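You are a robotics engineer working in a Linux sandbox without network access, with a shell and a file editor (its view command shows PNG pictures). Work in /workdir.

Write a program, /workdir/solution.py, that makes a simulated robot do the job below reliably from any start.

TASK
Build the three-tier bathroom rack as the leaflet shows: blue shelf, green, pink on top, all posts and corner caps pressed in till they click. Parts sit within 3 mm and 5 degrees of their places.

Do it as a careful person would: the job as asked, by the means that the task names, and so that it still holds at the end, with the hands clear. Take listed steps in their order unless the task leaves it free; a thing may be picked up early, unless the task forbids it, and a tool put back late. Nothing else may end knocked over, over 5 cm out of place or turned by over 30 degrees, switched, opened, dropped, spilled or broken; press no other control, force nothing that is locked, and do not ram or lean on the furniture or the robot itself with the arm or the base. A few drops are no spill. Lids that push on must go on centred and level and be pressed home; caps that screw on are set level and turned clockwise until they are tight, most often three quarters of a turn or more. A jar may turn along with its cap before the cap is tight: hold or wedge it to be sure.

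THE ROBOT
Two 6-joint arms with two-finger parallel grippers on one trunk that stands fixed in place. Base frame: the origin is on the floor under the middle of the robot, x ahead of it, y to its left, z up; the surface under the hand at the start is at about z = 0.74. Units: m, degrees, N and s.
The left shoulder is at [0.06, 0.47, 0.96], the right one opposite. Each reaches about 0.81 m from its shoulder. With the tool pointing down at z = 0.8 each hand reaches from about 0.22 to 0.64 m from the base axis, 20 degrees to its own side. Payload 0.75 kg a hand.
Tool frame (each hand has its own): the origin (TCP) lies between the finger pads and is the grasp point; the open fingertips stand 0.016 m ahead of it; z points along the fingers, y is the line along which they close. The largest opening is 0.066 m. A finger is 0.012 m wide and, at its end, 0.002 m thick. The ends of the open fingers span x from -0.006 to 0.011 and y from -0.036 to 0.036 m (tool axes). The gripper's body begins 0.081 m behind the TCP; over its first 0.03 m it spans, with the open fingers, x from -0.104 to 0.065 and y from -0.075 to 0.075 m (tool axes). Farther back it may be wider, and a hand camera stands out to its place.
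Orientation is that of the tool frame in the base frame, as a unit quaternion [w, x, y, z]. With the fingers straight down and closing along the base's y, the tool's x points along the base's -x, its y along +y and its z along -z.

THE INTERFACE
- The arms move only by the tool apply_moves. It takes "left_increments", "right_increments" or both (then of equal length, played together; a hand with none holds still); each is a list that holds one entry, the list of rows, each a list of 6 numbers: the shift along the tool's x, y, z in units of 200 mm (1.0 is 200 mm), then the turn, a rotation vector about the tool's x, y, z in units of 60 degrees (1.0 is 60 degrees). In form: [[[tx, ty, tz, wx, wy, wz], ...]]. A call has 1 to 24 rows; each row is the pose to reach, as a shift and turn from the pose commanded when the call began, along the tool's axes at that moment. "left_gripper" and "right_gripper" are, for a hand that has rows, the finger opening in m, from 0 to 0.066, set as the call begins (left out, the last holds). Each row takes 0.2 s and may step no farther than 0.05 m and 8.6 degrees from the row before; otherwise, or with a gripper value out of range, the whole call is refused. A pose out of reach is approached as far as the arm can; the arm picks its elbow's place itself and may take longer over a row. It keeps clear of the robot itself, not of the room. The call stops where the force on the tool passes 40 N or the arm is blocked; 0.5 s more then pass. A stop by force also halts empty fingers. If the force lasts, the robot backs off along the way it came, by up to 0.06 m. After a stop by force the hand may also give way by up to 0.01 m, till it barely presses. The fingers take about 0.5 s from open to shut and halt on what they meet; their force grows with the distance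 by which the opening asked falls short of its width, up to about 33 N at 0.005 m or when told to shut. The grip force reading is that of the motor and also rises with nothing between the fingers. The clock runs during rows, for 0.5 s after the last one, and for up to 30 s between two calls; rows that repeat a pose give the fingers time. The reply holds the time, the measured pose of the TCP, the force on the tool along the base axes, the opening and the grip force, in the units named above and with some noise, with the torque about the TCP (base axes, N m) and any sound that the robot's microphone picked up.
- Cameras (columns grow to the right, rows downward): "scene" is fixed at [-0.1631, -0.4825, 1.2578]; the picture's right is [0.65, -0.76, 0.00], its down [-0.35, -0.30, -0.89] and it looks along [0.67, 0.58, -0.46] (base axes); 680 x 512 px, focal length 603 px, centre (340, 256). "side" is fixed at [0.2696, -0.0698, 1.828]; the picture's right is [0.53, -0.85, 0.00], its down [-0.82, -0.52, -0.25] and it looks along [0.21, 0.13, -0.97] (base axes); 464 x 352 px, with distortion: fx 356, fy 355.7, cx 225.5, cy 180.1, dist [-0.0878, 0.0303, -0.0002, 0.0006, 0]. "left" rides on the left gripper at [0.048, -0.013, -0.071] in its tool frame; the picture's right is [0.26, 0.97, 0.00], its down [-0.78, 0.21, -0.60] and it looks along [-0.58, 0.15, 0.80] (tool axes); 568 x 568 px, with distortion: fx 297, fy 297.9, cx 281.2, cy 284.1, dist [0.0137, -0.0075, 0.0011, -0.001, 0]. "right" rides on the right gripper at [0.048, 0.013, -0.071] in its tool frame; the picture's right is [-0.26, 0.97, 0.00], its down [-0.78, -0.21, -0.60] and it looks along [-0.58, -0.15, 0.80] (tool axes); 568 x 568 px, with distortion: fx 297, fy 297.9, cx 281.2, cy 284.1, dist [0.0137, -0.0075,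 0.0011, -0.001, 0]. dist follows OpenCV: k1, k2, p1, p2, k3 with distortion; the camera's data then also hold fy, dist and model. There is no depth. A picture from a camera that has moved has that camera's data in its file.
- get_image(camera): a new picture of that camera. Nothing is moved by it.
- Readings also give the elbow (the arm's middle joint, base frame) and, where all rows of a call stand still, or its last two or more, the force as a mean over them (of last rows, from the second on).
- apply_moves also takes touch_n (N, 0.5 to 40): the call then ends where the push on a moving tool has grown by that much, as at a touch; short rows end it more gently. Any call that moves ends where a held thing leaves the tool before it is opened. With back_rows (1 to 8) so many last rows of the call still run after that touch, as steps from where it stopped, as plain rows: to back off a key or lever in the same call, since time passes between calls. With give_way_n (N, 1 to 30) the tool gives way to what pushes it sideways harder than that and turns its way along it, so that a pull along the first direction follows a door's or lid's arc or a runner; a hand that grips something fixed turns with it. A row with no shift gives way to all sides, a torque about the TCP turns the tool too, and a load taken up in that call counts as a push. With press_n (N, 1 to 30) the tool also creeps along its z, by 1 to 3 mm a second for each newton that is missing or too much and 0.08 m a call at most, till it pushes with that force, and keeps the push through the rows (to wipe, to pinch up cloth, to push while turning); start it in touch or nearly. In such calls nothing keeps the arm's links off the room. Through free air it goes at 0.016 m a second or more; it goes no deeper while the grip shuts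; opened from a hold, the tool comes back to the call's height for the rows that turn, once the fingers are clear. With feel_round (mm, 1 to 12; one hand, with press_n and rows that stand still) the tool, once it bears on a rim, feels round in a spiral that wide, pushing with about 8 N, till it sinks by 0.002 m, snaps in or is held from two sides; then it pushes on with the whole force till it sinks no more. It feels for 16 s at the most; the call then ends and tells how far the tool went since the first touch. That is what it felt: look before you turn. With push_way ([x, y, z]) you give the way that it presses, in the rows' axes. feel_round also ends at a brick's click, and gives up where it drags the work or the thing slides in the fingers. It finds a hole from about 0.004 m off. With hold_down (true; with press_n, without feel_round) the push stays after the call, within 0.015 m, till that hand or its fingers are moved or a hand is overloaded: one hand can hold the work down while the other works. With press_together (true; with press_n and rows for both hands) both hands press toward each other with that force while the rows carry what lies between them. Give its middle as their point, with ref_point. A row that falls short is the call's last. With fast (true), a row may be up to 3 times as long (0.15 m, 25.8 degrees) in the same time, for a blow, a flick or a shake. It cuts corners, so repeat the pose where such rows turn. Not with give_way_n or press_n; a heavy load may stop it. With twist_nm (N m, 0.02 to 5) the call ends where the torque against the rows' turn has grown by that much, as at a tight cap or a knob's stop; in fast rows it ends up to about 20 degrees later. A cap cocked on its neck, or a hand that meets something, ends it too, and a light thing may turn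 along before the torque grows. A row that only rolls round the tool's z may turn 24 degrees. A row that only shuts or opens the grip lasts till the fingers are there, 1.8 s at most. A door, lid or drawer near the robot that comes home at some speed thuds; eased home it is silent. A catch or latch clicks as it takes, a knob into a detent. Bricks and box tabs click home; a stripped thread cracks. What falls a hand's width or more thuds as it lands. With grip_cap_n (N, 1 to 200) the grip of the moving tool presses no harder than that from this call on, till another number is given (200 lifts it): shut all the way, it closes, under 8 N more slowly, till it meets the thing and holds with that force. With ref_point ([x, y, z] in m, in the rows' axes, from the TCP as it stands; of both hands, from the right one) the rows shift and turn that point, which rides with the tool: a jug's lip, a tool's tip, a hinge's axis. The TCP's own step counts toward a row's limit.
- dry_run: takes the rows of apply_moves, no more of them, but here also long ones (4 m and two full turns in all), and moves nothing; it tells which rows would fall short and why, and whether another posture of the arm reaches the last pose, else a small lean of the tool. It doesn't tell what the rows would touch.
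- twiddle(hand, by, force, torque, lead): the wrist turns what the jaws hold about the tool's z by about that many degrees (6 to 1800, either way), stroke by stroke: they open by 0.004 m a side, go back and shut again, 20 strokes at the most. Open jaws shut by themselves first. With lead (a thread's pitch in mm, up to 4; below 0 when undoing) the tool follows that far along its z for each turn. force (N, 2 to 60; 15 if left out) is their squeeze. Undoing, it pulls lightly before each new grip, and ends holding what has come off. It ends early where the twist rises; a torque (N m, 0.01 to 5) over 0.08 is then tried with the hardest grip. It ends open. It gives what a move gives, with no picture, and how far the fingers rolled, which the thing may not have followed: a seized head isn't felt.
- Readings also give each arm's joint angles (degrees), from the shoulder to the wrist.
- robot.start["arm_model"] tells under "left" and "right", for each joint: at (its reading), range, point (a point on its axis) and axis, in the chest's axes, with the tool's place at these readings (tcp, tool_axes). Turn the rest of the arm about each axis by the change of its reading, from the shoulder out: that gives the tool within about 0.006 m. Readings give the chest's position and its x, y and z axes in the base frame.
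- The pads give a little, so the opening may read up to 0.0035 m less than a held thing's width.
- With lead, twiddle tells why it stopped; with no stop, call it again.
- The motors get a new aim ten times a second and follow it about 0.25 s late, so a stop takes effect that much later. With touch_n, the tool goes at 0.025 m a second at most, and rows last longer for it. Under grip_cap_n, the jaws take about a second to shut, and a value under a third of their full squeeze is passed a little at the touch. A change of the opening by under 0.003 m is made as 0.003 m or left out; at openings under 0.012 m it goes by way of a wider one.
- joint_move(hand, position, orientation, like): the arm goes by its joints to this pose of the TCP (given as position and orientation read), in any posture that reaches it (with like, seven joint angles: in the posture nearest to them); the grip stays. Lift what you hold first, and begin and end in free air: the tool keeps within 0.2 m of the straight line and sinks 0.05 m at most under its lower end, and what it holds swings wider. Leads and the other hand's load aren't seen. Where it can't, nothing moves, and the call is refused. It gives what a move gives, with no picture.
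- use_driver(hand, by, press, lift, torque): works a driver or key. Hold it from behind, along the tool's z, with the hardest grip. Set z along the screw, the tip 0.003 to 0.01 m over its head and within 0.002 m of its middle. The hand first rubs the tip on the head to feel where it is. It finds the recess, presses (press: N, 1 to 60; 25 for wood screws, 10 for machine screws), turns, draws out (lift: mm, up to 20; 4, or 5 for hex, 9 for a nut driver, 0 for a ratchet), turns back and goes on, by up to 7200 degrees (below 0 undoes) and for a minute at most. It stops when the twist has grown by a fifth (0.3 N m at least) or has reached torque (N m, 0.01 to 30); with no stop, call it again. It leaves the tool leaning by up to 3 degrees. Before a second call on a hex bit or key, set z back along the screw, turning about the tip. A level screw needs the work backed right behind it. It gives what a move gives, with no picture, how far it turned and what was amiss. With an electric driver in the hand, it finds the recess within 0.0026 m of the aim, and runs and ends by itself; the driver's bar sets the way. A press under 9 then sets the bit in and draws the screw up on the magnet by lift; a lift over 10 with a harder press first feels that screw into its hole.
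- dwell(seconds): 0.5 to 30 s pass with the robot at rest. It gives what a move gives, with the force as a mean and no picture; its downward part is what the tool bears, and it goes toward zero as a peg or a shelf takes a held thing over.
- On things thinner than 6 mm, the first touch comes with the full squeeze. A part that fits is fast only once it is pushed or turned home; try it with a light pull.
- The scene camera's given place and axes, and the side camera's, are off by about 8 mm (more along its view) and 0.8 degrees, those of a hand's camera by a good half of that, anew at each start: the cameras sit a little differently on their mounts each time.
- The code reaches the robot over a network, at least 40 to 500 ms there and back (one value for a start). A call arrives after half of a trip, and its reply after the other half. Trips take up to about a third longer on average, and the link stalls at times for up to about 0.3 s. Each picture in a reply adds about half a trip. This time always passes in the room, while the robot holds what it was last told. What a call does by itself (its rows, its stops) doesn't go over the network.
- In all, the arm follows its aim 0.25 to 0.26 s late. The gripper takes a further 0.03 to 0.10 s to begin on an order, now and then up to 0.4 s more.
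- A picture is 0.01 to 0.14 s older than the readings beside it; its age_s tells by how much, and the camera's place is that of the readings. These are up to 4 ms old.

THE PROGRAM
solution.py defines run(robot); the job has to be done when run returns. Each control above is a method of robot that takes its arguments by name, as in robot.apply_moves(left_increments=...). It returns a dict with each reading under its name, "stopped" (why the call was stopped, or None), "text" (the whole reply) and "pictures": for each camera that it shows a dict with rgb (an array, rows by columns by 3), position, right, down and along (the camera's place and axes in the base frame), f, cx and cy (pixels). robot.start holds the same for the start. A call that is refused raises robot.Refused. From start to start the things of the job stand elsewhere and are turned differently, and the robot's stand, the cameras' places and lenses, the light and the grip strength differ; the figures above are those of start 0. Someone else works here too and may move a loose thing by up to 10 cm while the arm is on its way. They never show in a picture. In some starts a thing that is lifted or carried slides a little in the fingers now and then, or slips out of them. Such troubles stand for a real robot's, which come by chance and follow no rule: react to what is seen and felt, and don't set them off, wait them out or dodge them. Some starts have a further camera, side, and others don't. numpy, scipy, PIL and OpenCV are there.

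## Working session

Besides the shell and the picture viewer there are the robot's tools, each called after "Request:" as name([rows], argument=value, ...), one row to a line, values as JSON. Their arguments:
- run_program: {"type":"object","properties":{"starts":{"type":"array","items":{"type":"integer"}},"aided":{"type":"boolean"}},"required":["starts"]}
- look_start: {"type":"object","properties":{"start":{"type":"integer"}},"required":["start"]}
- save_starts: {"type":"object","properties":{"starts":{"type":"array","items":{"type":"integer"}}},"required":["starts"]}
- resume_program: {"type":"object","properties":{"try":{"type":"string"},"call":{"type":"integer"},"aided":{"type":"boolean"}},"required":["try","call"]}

Start 0 reads:
time_s: 0.0
left_position: [0.3456, 0.0768, 0.9808]
left_orientation: [-0.004, 0.001, 1.0, 0.006]
left_contact_force: [-0.5, 0.5, 0.1]
left_moment: [-0.04, -0.04, -0.01]
left_grip_width: 0.066
left_grip_force: 0.1
left_joint angles: [54.0, 27.1, 0.0, 66.6, 0.0, 87.2, 53.9]
left_elbow: [0.171, 0.3169, 1.1999]
right_position: [0.4137, -0.2999, 1.0244]
right_orientation: [-0.004, -0.001, 1.0, -0.002]
right_contact_force: [0.1, -0.2, -0.1]
right_moment: [-0.01, -0.02, -0.01]
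right_grip_width: 0.066
right_grip_force: 0.1
right_joint angles: [25.7, 7.0, 0.0, 88.1, 0.0, 85.5, 25.5]
right_elbow: [0.146, -0.4289, 1.2509]
chest position: [-0.0, 0.0, 0.96]
chest axes: [[1.0, 0.0, 0.0], [0.0, 1.0, 0.0], [0.0, 0.0, 1.0]]
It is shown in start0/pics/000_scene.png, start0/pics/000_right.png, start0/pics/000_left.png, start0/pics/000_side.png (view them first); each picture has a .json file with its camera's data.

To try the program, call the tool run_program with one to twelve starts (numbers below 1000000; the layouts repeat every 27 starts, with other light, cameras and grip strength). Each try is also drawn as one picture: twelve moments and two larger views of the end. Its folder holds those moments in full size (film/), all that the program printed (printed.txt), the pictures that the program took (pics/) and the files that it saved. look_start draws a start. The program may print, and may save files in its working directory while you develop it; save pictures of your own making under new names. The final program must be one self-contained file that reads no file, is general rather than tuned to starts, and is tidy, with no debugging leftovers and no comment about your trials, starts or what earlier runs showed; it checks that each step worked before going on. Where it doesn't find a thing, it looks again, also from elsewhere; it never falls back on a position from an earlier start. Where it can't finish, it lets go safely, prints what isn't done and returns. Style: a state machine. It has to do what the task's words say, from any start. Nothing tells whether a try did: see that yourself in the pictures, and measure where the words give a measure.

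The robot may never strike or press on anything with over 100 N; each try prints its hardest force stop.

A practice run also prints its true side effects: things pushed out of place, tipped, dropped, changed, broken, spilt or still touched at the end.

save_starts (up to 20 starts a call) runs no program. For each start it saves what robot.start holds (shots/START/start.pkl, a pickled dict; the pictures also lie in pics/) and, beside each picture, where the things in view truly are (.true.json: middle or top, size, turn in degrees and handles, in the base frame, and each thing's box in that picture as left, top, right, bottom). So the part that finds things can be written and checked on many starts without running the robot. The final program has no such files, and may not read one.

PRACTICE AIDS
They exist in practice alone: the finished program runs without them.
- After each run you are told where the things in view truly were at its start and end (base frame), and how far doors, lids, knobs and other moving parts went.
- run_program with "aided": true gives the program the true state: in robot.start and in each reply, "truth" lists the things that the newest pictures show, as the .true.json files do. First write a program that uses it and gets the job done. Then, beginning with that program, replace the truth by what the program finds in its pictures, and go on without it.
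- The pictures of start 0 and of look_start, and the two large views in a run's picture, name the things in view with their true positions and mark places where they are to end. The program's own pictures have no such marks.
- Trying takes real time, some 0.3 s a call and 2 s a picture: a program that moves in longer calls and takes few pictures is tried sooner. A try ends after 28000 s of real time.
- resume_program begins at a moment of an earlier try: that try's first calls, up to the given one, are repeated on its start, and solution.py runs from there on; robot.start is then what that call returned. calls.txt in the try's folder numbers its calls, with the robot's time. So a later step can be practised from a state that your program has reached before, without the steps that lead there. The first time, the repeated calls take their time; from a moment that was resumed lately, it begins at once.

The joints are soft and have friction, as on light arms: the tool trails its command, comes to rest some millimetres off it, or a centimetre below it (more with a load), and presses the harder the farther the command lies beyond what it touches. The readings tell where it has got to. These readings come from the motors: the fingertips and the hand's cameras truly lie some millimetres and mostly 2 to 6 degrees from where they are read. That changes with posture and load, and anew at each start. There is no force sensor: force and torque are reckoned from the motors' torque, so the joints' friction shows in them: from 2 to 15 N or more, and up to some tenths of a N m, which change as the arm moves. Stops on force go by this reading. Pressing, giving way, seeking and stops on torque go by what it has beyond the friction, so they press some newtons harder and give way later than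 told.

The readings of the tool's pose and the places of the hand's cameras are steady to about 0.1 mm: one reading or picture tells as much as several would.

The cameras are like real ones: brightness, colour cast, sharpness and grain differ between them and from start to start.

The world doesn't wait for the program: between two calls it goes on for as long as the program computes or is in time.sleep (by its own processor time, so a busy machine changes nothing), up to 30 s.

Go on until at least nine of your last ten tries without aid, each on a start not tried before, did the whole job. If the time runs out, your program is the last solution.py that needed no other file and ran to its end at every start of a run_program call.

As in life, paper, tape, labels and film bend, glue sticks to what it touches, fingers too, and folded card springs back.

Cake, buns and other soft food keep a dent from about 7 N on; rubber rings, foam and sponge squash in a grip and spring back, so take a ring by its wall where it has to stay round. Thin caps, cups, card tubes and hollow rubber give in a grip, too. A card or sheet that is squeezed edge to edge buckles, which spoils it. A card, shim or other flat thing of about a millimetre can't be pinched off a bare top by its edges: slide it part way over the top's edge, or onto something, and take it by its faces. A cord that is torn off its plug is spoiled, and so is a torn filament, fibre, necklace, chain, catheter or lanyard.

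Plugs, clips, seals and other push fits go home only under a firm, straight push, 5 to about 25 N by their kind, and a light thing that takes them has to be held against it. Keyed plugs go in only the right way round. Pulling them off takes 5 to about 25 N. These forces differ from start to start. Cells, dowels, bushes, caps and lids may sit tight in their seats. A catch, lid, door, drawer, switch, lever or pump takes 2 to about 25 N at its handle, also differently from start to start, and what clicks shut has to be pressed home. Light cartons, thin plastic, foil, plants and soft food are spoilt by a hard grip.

```bash
cd /workdir; ls -laR . | head -60; for f in start0/pics/*.json; do echo $f; cat $f; echo; done; nproc; free -g; python3 -V; python3 -c "import cv2, scipy, numpy; print(cv2.__version__, scipy.__version__, numpy.__version__)"
```

```text
.:
total 16
drwxr-xr-x  4 agent agent 4096 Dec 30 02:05 .
drwxr-xr-x 22 root  root  4096 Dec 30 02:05 ..
drwxr-xr-x  2 agent agent 4096 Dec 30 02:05 pics
drwxr-xr-x  3 agent agent 4096 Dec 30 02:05 start0

./pics:
total 8
drwxr-xr-x 2 agent agent 4096 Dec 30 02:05 .
drwxr-xr-x 4 agent agent 4096 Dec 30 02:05 ..

./start0:
total 12
drwxr-xr-x 3 agent agent 4096 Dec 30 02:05 .
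drwxr-xr-x 4 agent agent 4096 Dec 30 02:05 ..
drwxr-xr-x 2 agent agent 4096 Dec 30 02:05 pics

./start0/pics:
total 1504
drwxr-xr-x 2 agent agent   4096 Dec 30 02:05 .
drwxr-xr-x 3 agent agent   4096 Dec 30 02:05 ..
-rw-r--r-- 1 agent agent    275 Jan  1  1970 000_left.json
-rw-r--r-- 1 agent agent 375676 Jan  1  1970 000_left.png
-rw-r--r-- 1 agent agent    278 Jan  1  1970 000_right.json
-rw-r--r-- 1 agent agent 363717 Jan  1  1970 000_right.png
-rw-r--r-- 1 agent agent    198 Jan  1  1970 000_scene.json
-rw-r--r-- 1 agent agent 512432 Jan  1  1970 000_scene.png
-rw-r--r-- 1 agent agent    276 Jan  1  1970 000_side.json
-rw-r--r-- 1 agent agent 256373 Jan  1  1970 000_side.png
start0/pics/000_left.json
{"position": [0.2984, 0.0632, 1.0519], "right": [-0.2548, 0.9669, 0.0148], "down": [0.7807, 0.1967, 0.5931], "along": [0.5705, 0.1627, -0.805], "f": 297.0, "cx": 281.2, "cy": 284.1, "fy": 297.9, "dist": [0.0137, -0.0075, 0.0011, -0.001, 0], "model": "radial", "age_s": 0.103}
start0/pics/000_right.json
{"position": [0.3662, -0.2865, 1.095], "right": [0.2536, 0.9673, -0.0056], "down": [0.7815, -0.2015, 0.5904], "along": [0.5699, -0.1541, -0.8071], "f": 297.0, "cx": 281.2, "cy": 284.1, "fy": 297.9, "dist": [0.0137, -0.0075, 0.0011, -0.001, 0], "model": "radial", "age_s": 0.094}
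start0/pics/000_scene.json
{"position": [-0.1631, -0.4825, 1.2578], "right": [0.6497, -0.7602, 0.0], "down": [-0.3516, -0.3005, -0.8866], "along": [0.674, 0.576, -0.4626], "f": 603.3, "cx": 340.0, "cy": 256.0, "age_s": 0.117}
start0/pics/000_side.json
{"position": [0.2696, -0.0698, 1.828], "right": [0.533, -0.8461, 0.0], "down": [-0.8201, -0.5165, -0.2463], "along": [0.2084, 0.1313, -0.9692], "f": 356.0, "cx": 225.5, "cy": 180.1, "fy": 355.7, "dist": [-0.0878, 0.0303, -0.0002, 0.0006, 0], "model": "radial", "age_s": 0.115}
2
               total        used        free      shared  buff/cache   available
Mem:               3           0           3           0           0           3
Swap:              0           0           0
Python 3.13.15
4.12.0 1.16.1 2.3.5
```

View /workdir/start0/pics/000_scene.png

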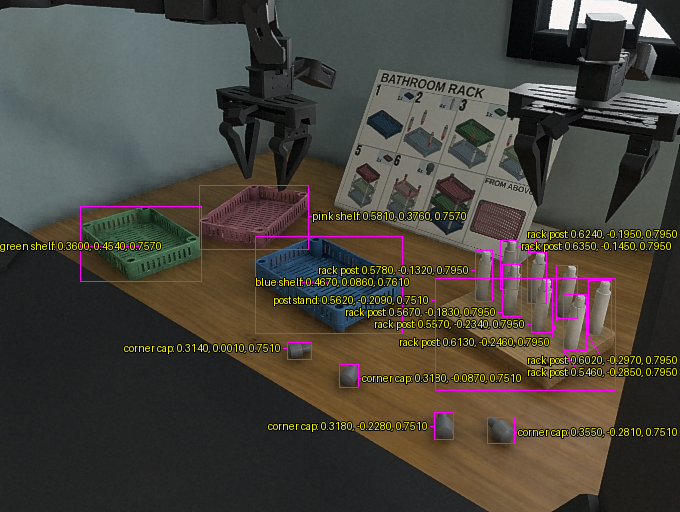

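View /workdir/start0/pics/000_right.png

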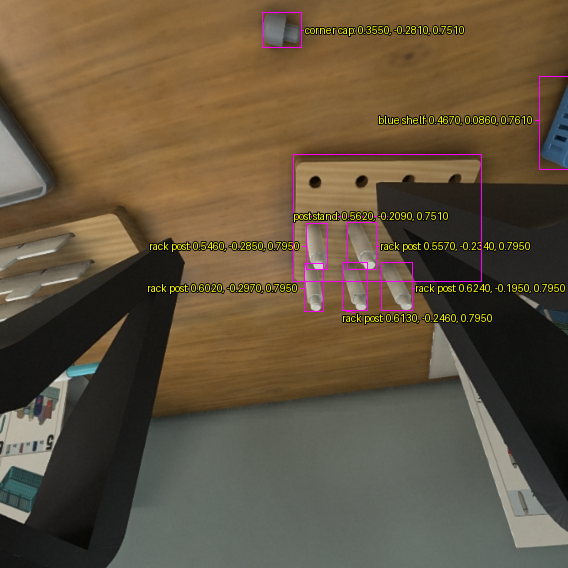

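View /workdir/start0/pics/000_left.png

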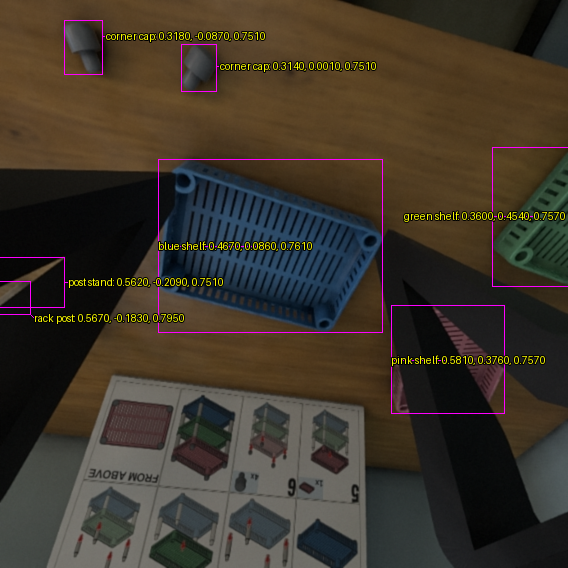

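View /workdir/start0/pics/000_side.png

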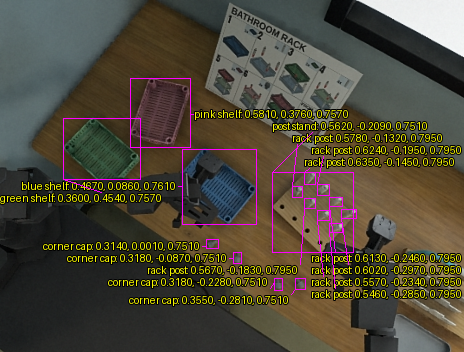

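Request:
save_starts(starts=[0,1,2,3,4,5,6,7,8,9,10,11,12,13])

```text
shots/0: start.pkl, pics/000_scene.true.json, pics/000_right.true.json, pics/000_left.true.json, pics/000_side.true.json
shots/1: start.pkl, pics/000_scene.true.json, pics/000_right.true.json, pics/000_left.true.json, pics/000_side.true.json
shots/2: start.pkl, pics/000_scene.true.json, pics/000_right.true.json, pics/000_left.true.json, pics/000_side.true.json
shots/3: start.pkl, pics/000_scene.true.json, pics/000_right.true.json, pics/000_left.true.json, pics/000_side.true.json
shots/4: start.pkl, pics/000_scene.true.json, pics/000_right.true.json, pics/000_left.true.json, pics/000_side.true.json
shots/5: start.pkl, pics/000_scene.true.json, pics/000_right.true.json, pics/000_left.true.json, pics/000_side.true.json
shots/6: start.pkl, pics/000_scene.true.json, pics/000_right.true.json, pics/000_left.true.json, pics/000_side.true.json
shots/7: start.pkl, pics/000_scene.true.json, pics/000_right.true.json, pics/000_left.true.json, pics/000_side.true.json
shots/8: start.pkl, pics/000_scene.true.json, pics/000_right.true.json, pics/000_left.true.json, pics/000_side.true.json
shots/9: start.pkl, pics/000_scene.true.json, pics/000_right.true.json, pics/000_left.true.json, pics/000_side.true.json
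shots/10: start.pkl, pics/000_scene.true.json, pics/000_right.true.json, pics/000_left.true.json, pics/000_side.true.json
shots/11: start.pkl, pics/000_scene.true.json, pics/000_right.true.json, pics/000_left.true.json, pics/000_side.true.json
shots/12: start.pkl, pics/000_scene.true.json, pics/000_right.true.json, pics/000_left.true.json, pics/000_side.true.json
shots/13: start.pkl, pics/000_scene.true.json, pics/000_right.true.json, pics/000_left.true.json, pics/000_side.true.json
```

Request:
save_starts(starts=[14,15,16,17,18,19,20,21,22,23,24,25,26])

```text
shots/14: start.pkl, pics/000_scene.true.json, pics/000_right.true.json, pics/000_left.true.json, pics/000_side.true.json
shots/15: start.pkl, pics/000_scene.true.json, pics/000_right.true.json, pics/000_left.true.json, pics/000_side.true.json
shots/16: start.pkl, pics/000_scene.true.json, pics/000_right.true.json, pics/000_left.true.json, pics/000_side.true.json
shots/17: start.pkl, pics/000_scene.true.json, pics/000_right.true.json, pics/000_left.true.json, pics/000_side.true.json
shots/18: start.pkl, pics/000_scene.true.json, pics/000_right.true.json, pics/000_left.true.json, pics/000_side.true.json
shots/19: start.pkl, pics/000_scene.true.json, pics/000_right.true.json, pics/000_left.true.json, pics/000_side.true.json
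shots/20: start.pkl, pics/000_scene.true.json, pics/000_right.true.json, pics/000_left.true.json, pics/000_side.true.json
shots/21: start.pkl, pics/000_scene.true.json, pics/000_right.true.json, pics/000_left.true.json, pics/000_side.true.json
shots/22: start.pkl, pics/000_scene.true.json, pics/000_right.true.json, pics/000_left.true.json, pics/000_side.true.json
shots/23: start.pkl, pics/000_scene.true.json, pics/000_right.true.json, pics/000_left.true.json, pics/000_side.true.json
shots/24: start.pkl, pics/000_scene.true.json, pics/000_right.true.json, pics/000_left.true.json, pics/000_side.true.json
shots/25: start.pkl, pics/000_scene.true.json, pics/000_right.true.json, pics/000_left.true.json, pics/000_side.true.json
shots/26: start.pkl, pics/000_scene.true.json, pics/000_right.true.json, pics/000_left.true.json, pics/000_side.true.json
```

```bash
cd /workdir; ls -R shots/0; cat shots/0/pics/000_scene.true.json; echo; python3 -c "
import pickle
s=pickle.load(open('shots/0/start.pkl','rb'))
for k,v in s.items():
    if k=='pictures':
        for c,p in v.items(): print(c,{a:(b if a!='rgb' else b.shape) for a,b in p.items()})
    else: print(k,repr(v))
"
```

```text
shots/0:
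pics
start.pkl

shots/0/pics:
000_left.json
000_left.png
000_left.true.json
000_right.json
000_right.png
000_right.true.json
000_scene.json
000_scene.png
000_scene.true.json
000_side.json
000_side.png
000_side.true.json
{"time_s": 0.0, "things": [{"name": "blue shelf", "centre": [0.467, 0.086, 0.761], "size": [0.21, 0.14, 0.042], "yaw": 83.0, "tilt": 0, "foot_top_z": [0.74, 0.782], "box": [255, 236, 402, 333]}, {"name": "green shelf", "centre": [0.36, 0.454, 0.757], "size": [0.21, 0.14, 0.034], "yaw": 83.0, "tilt": 0, "foot_top_z": [0.74, 0.774], "box": [80, 206, 201, 281]}, {"name": "pink shelf", "centre": [0.581, 0.376, 0.757], "size": [0.21, 0.14, 0.034], "yaw": 18.0, "tilt": 0, "foot_top_z": [0.74, 0.774], "box": [199, 185, 308, 249]}, {"name": "rack post", "centre": [0.635, -0.145, 0.795], "size": [0.018, 0.018, 0.094], "yaw": 78.0, "tilt": 0, "foot_top_z": [0.748, 0.842], "box": [500, 240, 517, 289]}, {"name": "rack post", "centre": [0.624, -0.195, 0.795], "size": [0.018, 0.018, 0.094], "yaw": 78.0, "tilt": 0, "foot_top_z": [0.748, 0.842], "box": [527, 252, 546, 303]}, {"name": "rack post", "centre": [0.613, -0.246, 0.795], "size": [0.018, 0.018, 0.094], "yaw": 78.0, "tilt": 0, "foot_top_z": [0.748, 0.842], "box": [556, 265, 577, 318]}, {"name": "rack post", "centre": [0.602, -0.297, 0.795], "size": [0.018, 0.018, 0.094], "yaw": 78.0, "tilt": 0, "foot_top_z": [0.748, 0.842], "box": [588, 280, 611, 335]}, {"name": "rack post", "centre": [0.578, -0.132, 0.795], "size": [0.018, 0.018, 0.094], "yaw": 78.0, "tilt": 0, "foot_top_z": [0.748, 0.842], "box": [475, 250, 492, 301]}, {"name": "rack post", "centre": [0.567, -0.183, 0.795], "size": [0.018, 0.018, 0.094], "yaw": 78.0, "tilt": 0, "foot_top_z": [0.748, 0.842], "box": [502, 264, 521, 316]}, {"name": "rack post", "centre":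 [0.557, -0.234, 0.795], "size": [0.018, 0.018, 0.094], "yaw": 78.0, "tilt": 0, "foot_top_z": [0.748, 0.842], "box": [531, 278, 552, 332]}, {"name": "rack post", "centre": [0.546, -0.285, 0.795], "size": [0.018, 0.018, 0.094], "yaw": 78.0, "tilt": 0, "foot_top_z": [0.748, 0.842], "box": [563, 294, 586, 350]}, {"name": "corner cap", "centre": [0.318, -0.087, 0.751], "size": [0.022, 0.022, 0.032], "yaw": 20.0, "tilt": 90, "foot_top_z": [0.74, 0.762], "box": [339, 364, 358, 387]}, {"name": "corner cap", "centre": [0.318, -0.228, 0.751], "size": [0.022, 0.022, 0.032], "yaw": 35.0, "tilt": 90, "foot_top_z": [0.74, 0.762], "box": [434, 412, 453, 439]}, {"name": "corner cap", "centre": [0.355, -0.281, 0.751], "size": [0.022, 0.022, 0.032], "yaw": 67.0, "tilt": 90, "foot_top_z": [0.74, 0.762], "box": [487, 417, 514, 443]}, {"name": "corner cap", "centre": [0.314, 0.001, 0.751], "size": [0.022, 0.022, 0.032], "yaw": -29.0, "tilt": 90, "foot_top_z": [0.74, 0.762], "box": [287, 342, 311, 359]}, {"name": "post stand", "centre": [0.562, -0.209, 0.751], "size": [0.2, 0.16, 0.022], "yaw": -102.0, "tilt": 0, "foot_top_z": [0.74, 0.762], "box": [435, 278, 615, 390]}]}
stopped None
text 'time_s: 0.0\nleft_position: [0.3456, 0.0768, 0.9808]\nleft_orientation: [-0.004, 0.001, 1.0, 0.006]\nleft_contact_force: [-0.5, 0.5, 0.1]\nleft_moment: [-0.04, -0.04, -0.01]\nleft_grip_width: 0.066\nleft_grip_force: 0.1\nleft_joint angles: [54.0, 27.1, 0.0, 66.6, 0.0, 87.2, 53.9]\nleft_elbow: [0.171, 0.3169, 1.1999]\nright_position: [0.4137, -0.2999, 1.0244]\nright_orientation: [-0.004, -0.001, 1.0, -0.002]\nright_contact_force: [0.1, -0.2, -0.1]\nright_moment: [-0.01, -0.02, -0.01]\nright_grip_width: 0.066\nright_grip_force: 0.1\nright_joint angles: [25.7, 7.0, 0.0, 88.1, 0.0, 85.5, 25.5]\nright_elbow: [0.146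, -0.4289, 1.2509]\nchest position: [-0.0, 0.0, 0.96]\nchest axes: [[1.0, 0.0, 0.0], [0.0, 1.0, 0.0], [0.0, 0.0, 1.0]]'
time_s 0.0
left_position [0.3456, 0.0768, 0.9808]
left_orientation [-0.004, 0.001, 1.0, 0.006]
left_contact_force [-0.5, 0.5, 0.1]
left_moment [-0.04, -0.04, -0.01]
left_grip_width 0.066
left_grip_force 0.1
left_joint angles [54.0, 27.1, 0.0, 66.6, 0.0, 87.2, 53.9]
left_elbow [0.171, 0.3169, 1.1999]
right_position [0.4137, -0.2999, 1.0244]
right_orientation [-0.004, -0.001, 1.0, -0.002]
right_contact_force [0.1, -0.2, -0.1]
right_moment [-0.01, -0.02, -0.01]
right_grip_width 0.066
right_grip_force 0.1
right_joint angles [25.7, 7.0, 0.0, 88.1, 0.0, 85.5, 25.5]
right_elbow [0.146, -0.4289, 1.2509]
chest position [-0.0, 0.0, 0.96]
chest axes [[1.0, 0.0, 0.0], [0.0, 1.0, 0.0], [0.0, 0.0, 1.0]]
scene {'position': array([-0.1631, -0.4825,  1.2578]), 'right': array([ 0.6497, -0.7602,  0.    ]), 'down': array([-0.3516, -0.3005, -0.8866]), 'along': array([ 0.674 ,  0.576 , -0.4626]), 'f': 603.3, 'cx': 340.0, 'cy': 256.0, 'age_s': 0.117, 'rgb': (512, 680, 3)}
right {'position': array([ 0.3662, -0.2865,  1.095 ]), 'right': array([ 0.2536,  0.9673, -0.0056]), 'down': array([ 0.7815, -0.2015,  0.5904]), 'along': array([ 0.5699, -0.1541, -0.8071]), 'f': 297.0, 'cx': 281.2, 'cy': 284.1, 'fy': 297.9, 'dist': array([ 0.0137, -0.0075,  0.0011, -0.001 ,  0.    ]), 'model': 'radial', 'age_s': 0.094, 'rgb': (568, 568, 3)}
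left {'position': array([0.2984, 0.0632, 1.0519]), 'right': array([-0.2548,  0.9669,  0.0148]), 'down': array([0.7807, 0.1967, 0.5931]), 'along': array([ 0.5705,  0.1627, -0.805 ]), 'f': 297.0, 'cx': 281.2, 'cy': 284.1, 'fy': 297.9, 'dist': array([ 0.0137, -0.0075,  0.0011, -0.001 ,  0.    ]), 'model': 'radial', 'age_s': 0.103, 'rgb': (568, 568, 3)}
side {'position': array([ 0.2696, -0.0698,  1.828 ]), 'right': array([ 0.533 , -0.8461,  0.    ]), 'down': array([-0.8201, -0.5165, -0.2463]), 'along': array([ 0.2084,  0.1313, -0.9692]), 'f': 356.0, 'cx': 225.5, 'cy': 180.1, 'fy': 355.7, 'dist': array([-0.0878,  0.0303, -0.0002,  0.0006,  0.    ]), 'model': 'radial', 'age_s': 0.115, 'rgb': (352, 464, 3)}
arm_model {'left': {'at': [54.02, 27.08, 0.0, 66.62, 0.0, 87.2, 53.88], 'range': [[-175.0, 175.0], [-104.0, 70.0], [0.0, 0.0], [2.0, 178.0], [-175.0, 175.0], [-105.0, 126.0], [-175.0, 175.0]], 'point': [[0.06, 0.47, -0.048], [0.06, 0.47, 0.0], [0.06, 0.47, 0.0], [0.1714, 0.3166, 0.24], [0.2886, 0.155, 0.2271], [0.3473, 0.0743, 0.2206], [0.3463, 0.0756, 0.1159]], 'axis': [[0.0, 0.0, -1.0], [0.8093, 0.5875, 0.0], [0.0, 0.0, 0.0], [0.8093, 0.5875, 0.0], [-0.5862, 0.8076, 0.0646], [0.8093, 0.5875, 0.0], [0.0092, -0.0127, 0.9999]], 'slides': [False, False, False, False, False, False, False], 'tcp': [0.3455, 0.0768, 0.0209], 'tool_axes': [[-1.0, 0.0016, 0.0084], [0.0017, 0.9999, 0.0127], [-0.0084, 0.0127, -0.9999]]}, 'right': {'at': [25.69, 6.98, 0.0, 88.09, 0.05, 85.55, 25.54], 'range': [[-175.0, 175.0], [-104.0, 70.0], [0.0, 0.0], [2.0, 178.0], [-175.0, 175.0], [-105.0, 126.0], [-175.0, 175.0]], 'point': [[0.06, -0.47, -0.0481], [0.06, -0.47, 0.0], [0.06, -0.47, 0.0], [0.1461, -0.4286, 0.2905], [0.3256, -0.3422, 0.2729], [0.4154, -0.299, 0.264], [0.4143, -0.2994, 0.1593]], 'axis':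 [[0.0, 0.0, 1.0], [-0.4335, 0.9011, 0.0], [0.0, 0.0, 0.0], [-0.4335, 0.9011, 0.0], [0.8976, 0.4318, -0.0884], [-0.4334, 0.9012, 0.0008], [-0.0101, -0.0039, -0.9999]], 'slides': [False, False, False, False, False, False, False], 'tcp': [0.4135, -0.2998, 0.0643], 'tool_axes': [[-1.0, -0.0018, 0.0093], [-0.0018, 1.0, -0.0039], [-0.0093, -0.0039, -0.9999]]}}
```

```bash
cd /workdir; mkdir -p dev v; cat > dev/summ.py <<'E'
import json,pickle,glob
for s in range(27):
    th={}
    st=pickle.load(open(f'shots/{s}/start.pkl','rb'))
    allt=[]
    for f in sorted(glob.glob(f'shots/{s}/pics/*.true.json')):
        for t in json.load(open(f))['things']:
            key=(t['name'],tuple(t['centre']))
            if key not in th: th[key]=t
    print('==',s,[k for k in st if k in('scene','side','left','right')], 'scene',st['scene']['position'],st['scene']['rgb'].shape,st['scene']['f'],'L',st['left_position'],'R',st['right_position'], 'chest',st['chest position'], st['left']['rgb'].shape, st['left']['f'])
    n=0
    for (nm,c),t in sorted(th.items()):
        if nm=='rack post':
            n+=1
            if n>1: continue
        print('   ',nm,c,t['size'],t['yaw'],t['tilt'],t['foot_top_z'])
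    print('    posts',n)
E
python3 dev/summ.py
```

```text
Traceback (most recent call last):
  File "/workdir/dev/summ.py", line 10, in <module>
    print('==',s,[k for k in st if k in('scene','side','left','right')], 'scene',st['scene']['position'],st['scene']['rgb'].shape,st['scene']['f'],'L',st['left_position'],'R',st['right_position'], 'chest',st['chest position'], st['left']['rgb'].shape, st['left']['f'])
                                                                                 ~~^^^^^^^^^
KeyError: 'scene'
```

```bash
cd /workdir; cat > dev/mont.py <<'E'
import sys,cv2,numpy as np
def mont(files,out,cols=3,w=600):
    ims=[]
    for f in files:
        im=cv2.imread(f) if isinstance(f,str) else f
        h=int(im.shape[0]*w/im.shape[1]); ims.append(cv2.resize(im,(w,h),interpolation=cv2.INTER_AREA if w<im.shape[1] else cv2.INTER_CUBIC))
    H=max(i.shape[0] for i in ims)
    ims=[np.pad(i,((0,H-i.shape[0]),(0,0),(0,0))) for i in ims]
    while len(ims)%cols: ims.append(np.zeros_like(ims[0]))
    cv2.imwrite(out,np.vstack([np.hstack(ims[i:i+cols]) for i in range(0,len(ims),cols)]))
if __name__=='__main__':
    mont(sys.argv[4:],sys.argv[1],int(sys.argv[2]),int(sys.argv[3]))
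E
python3 dev/mont.py v/a.png 3 600 shots/{0,1,2,3,4,5,6,7,8}/pics/000_scene.png
```

```text
(no output)
```

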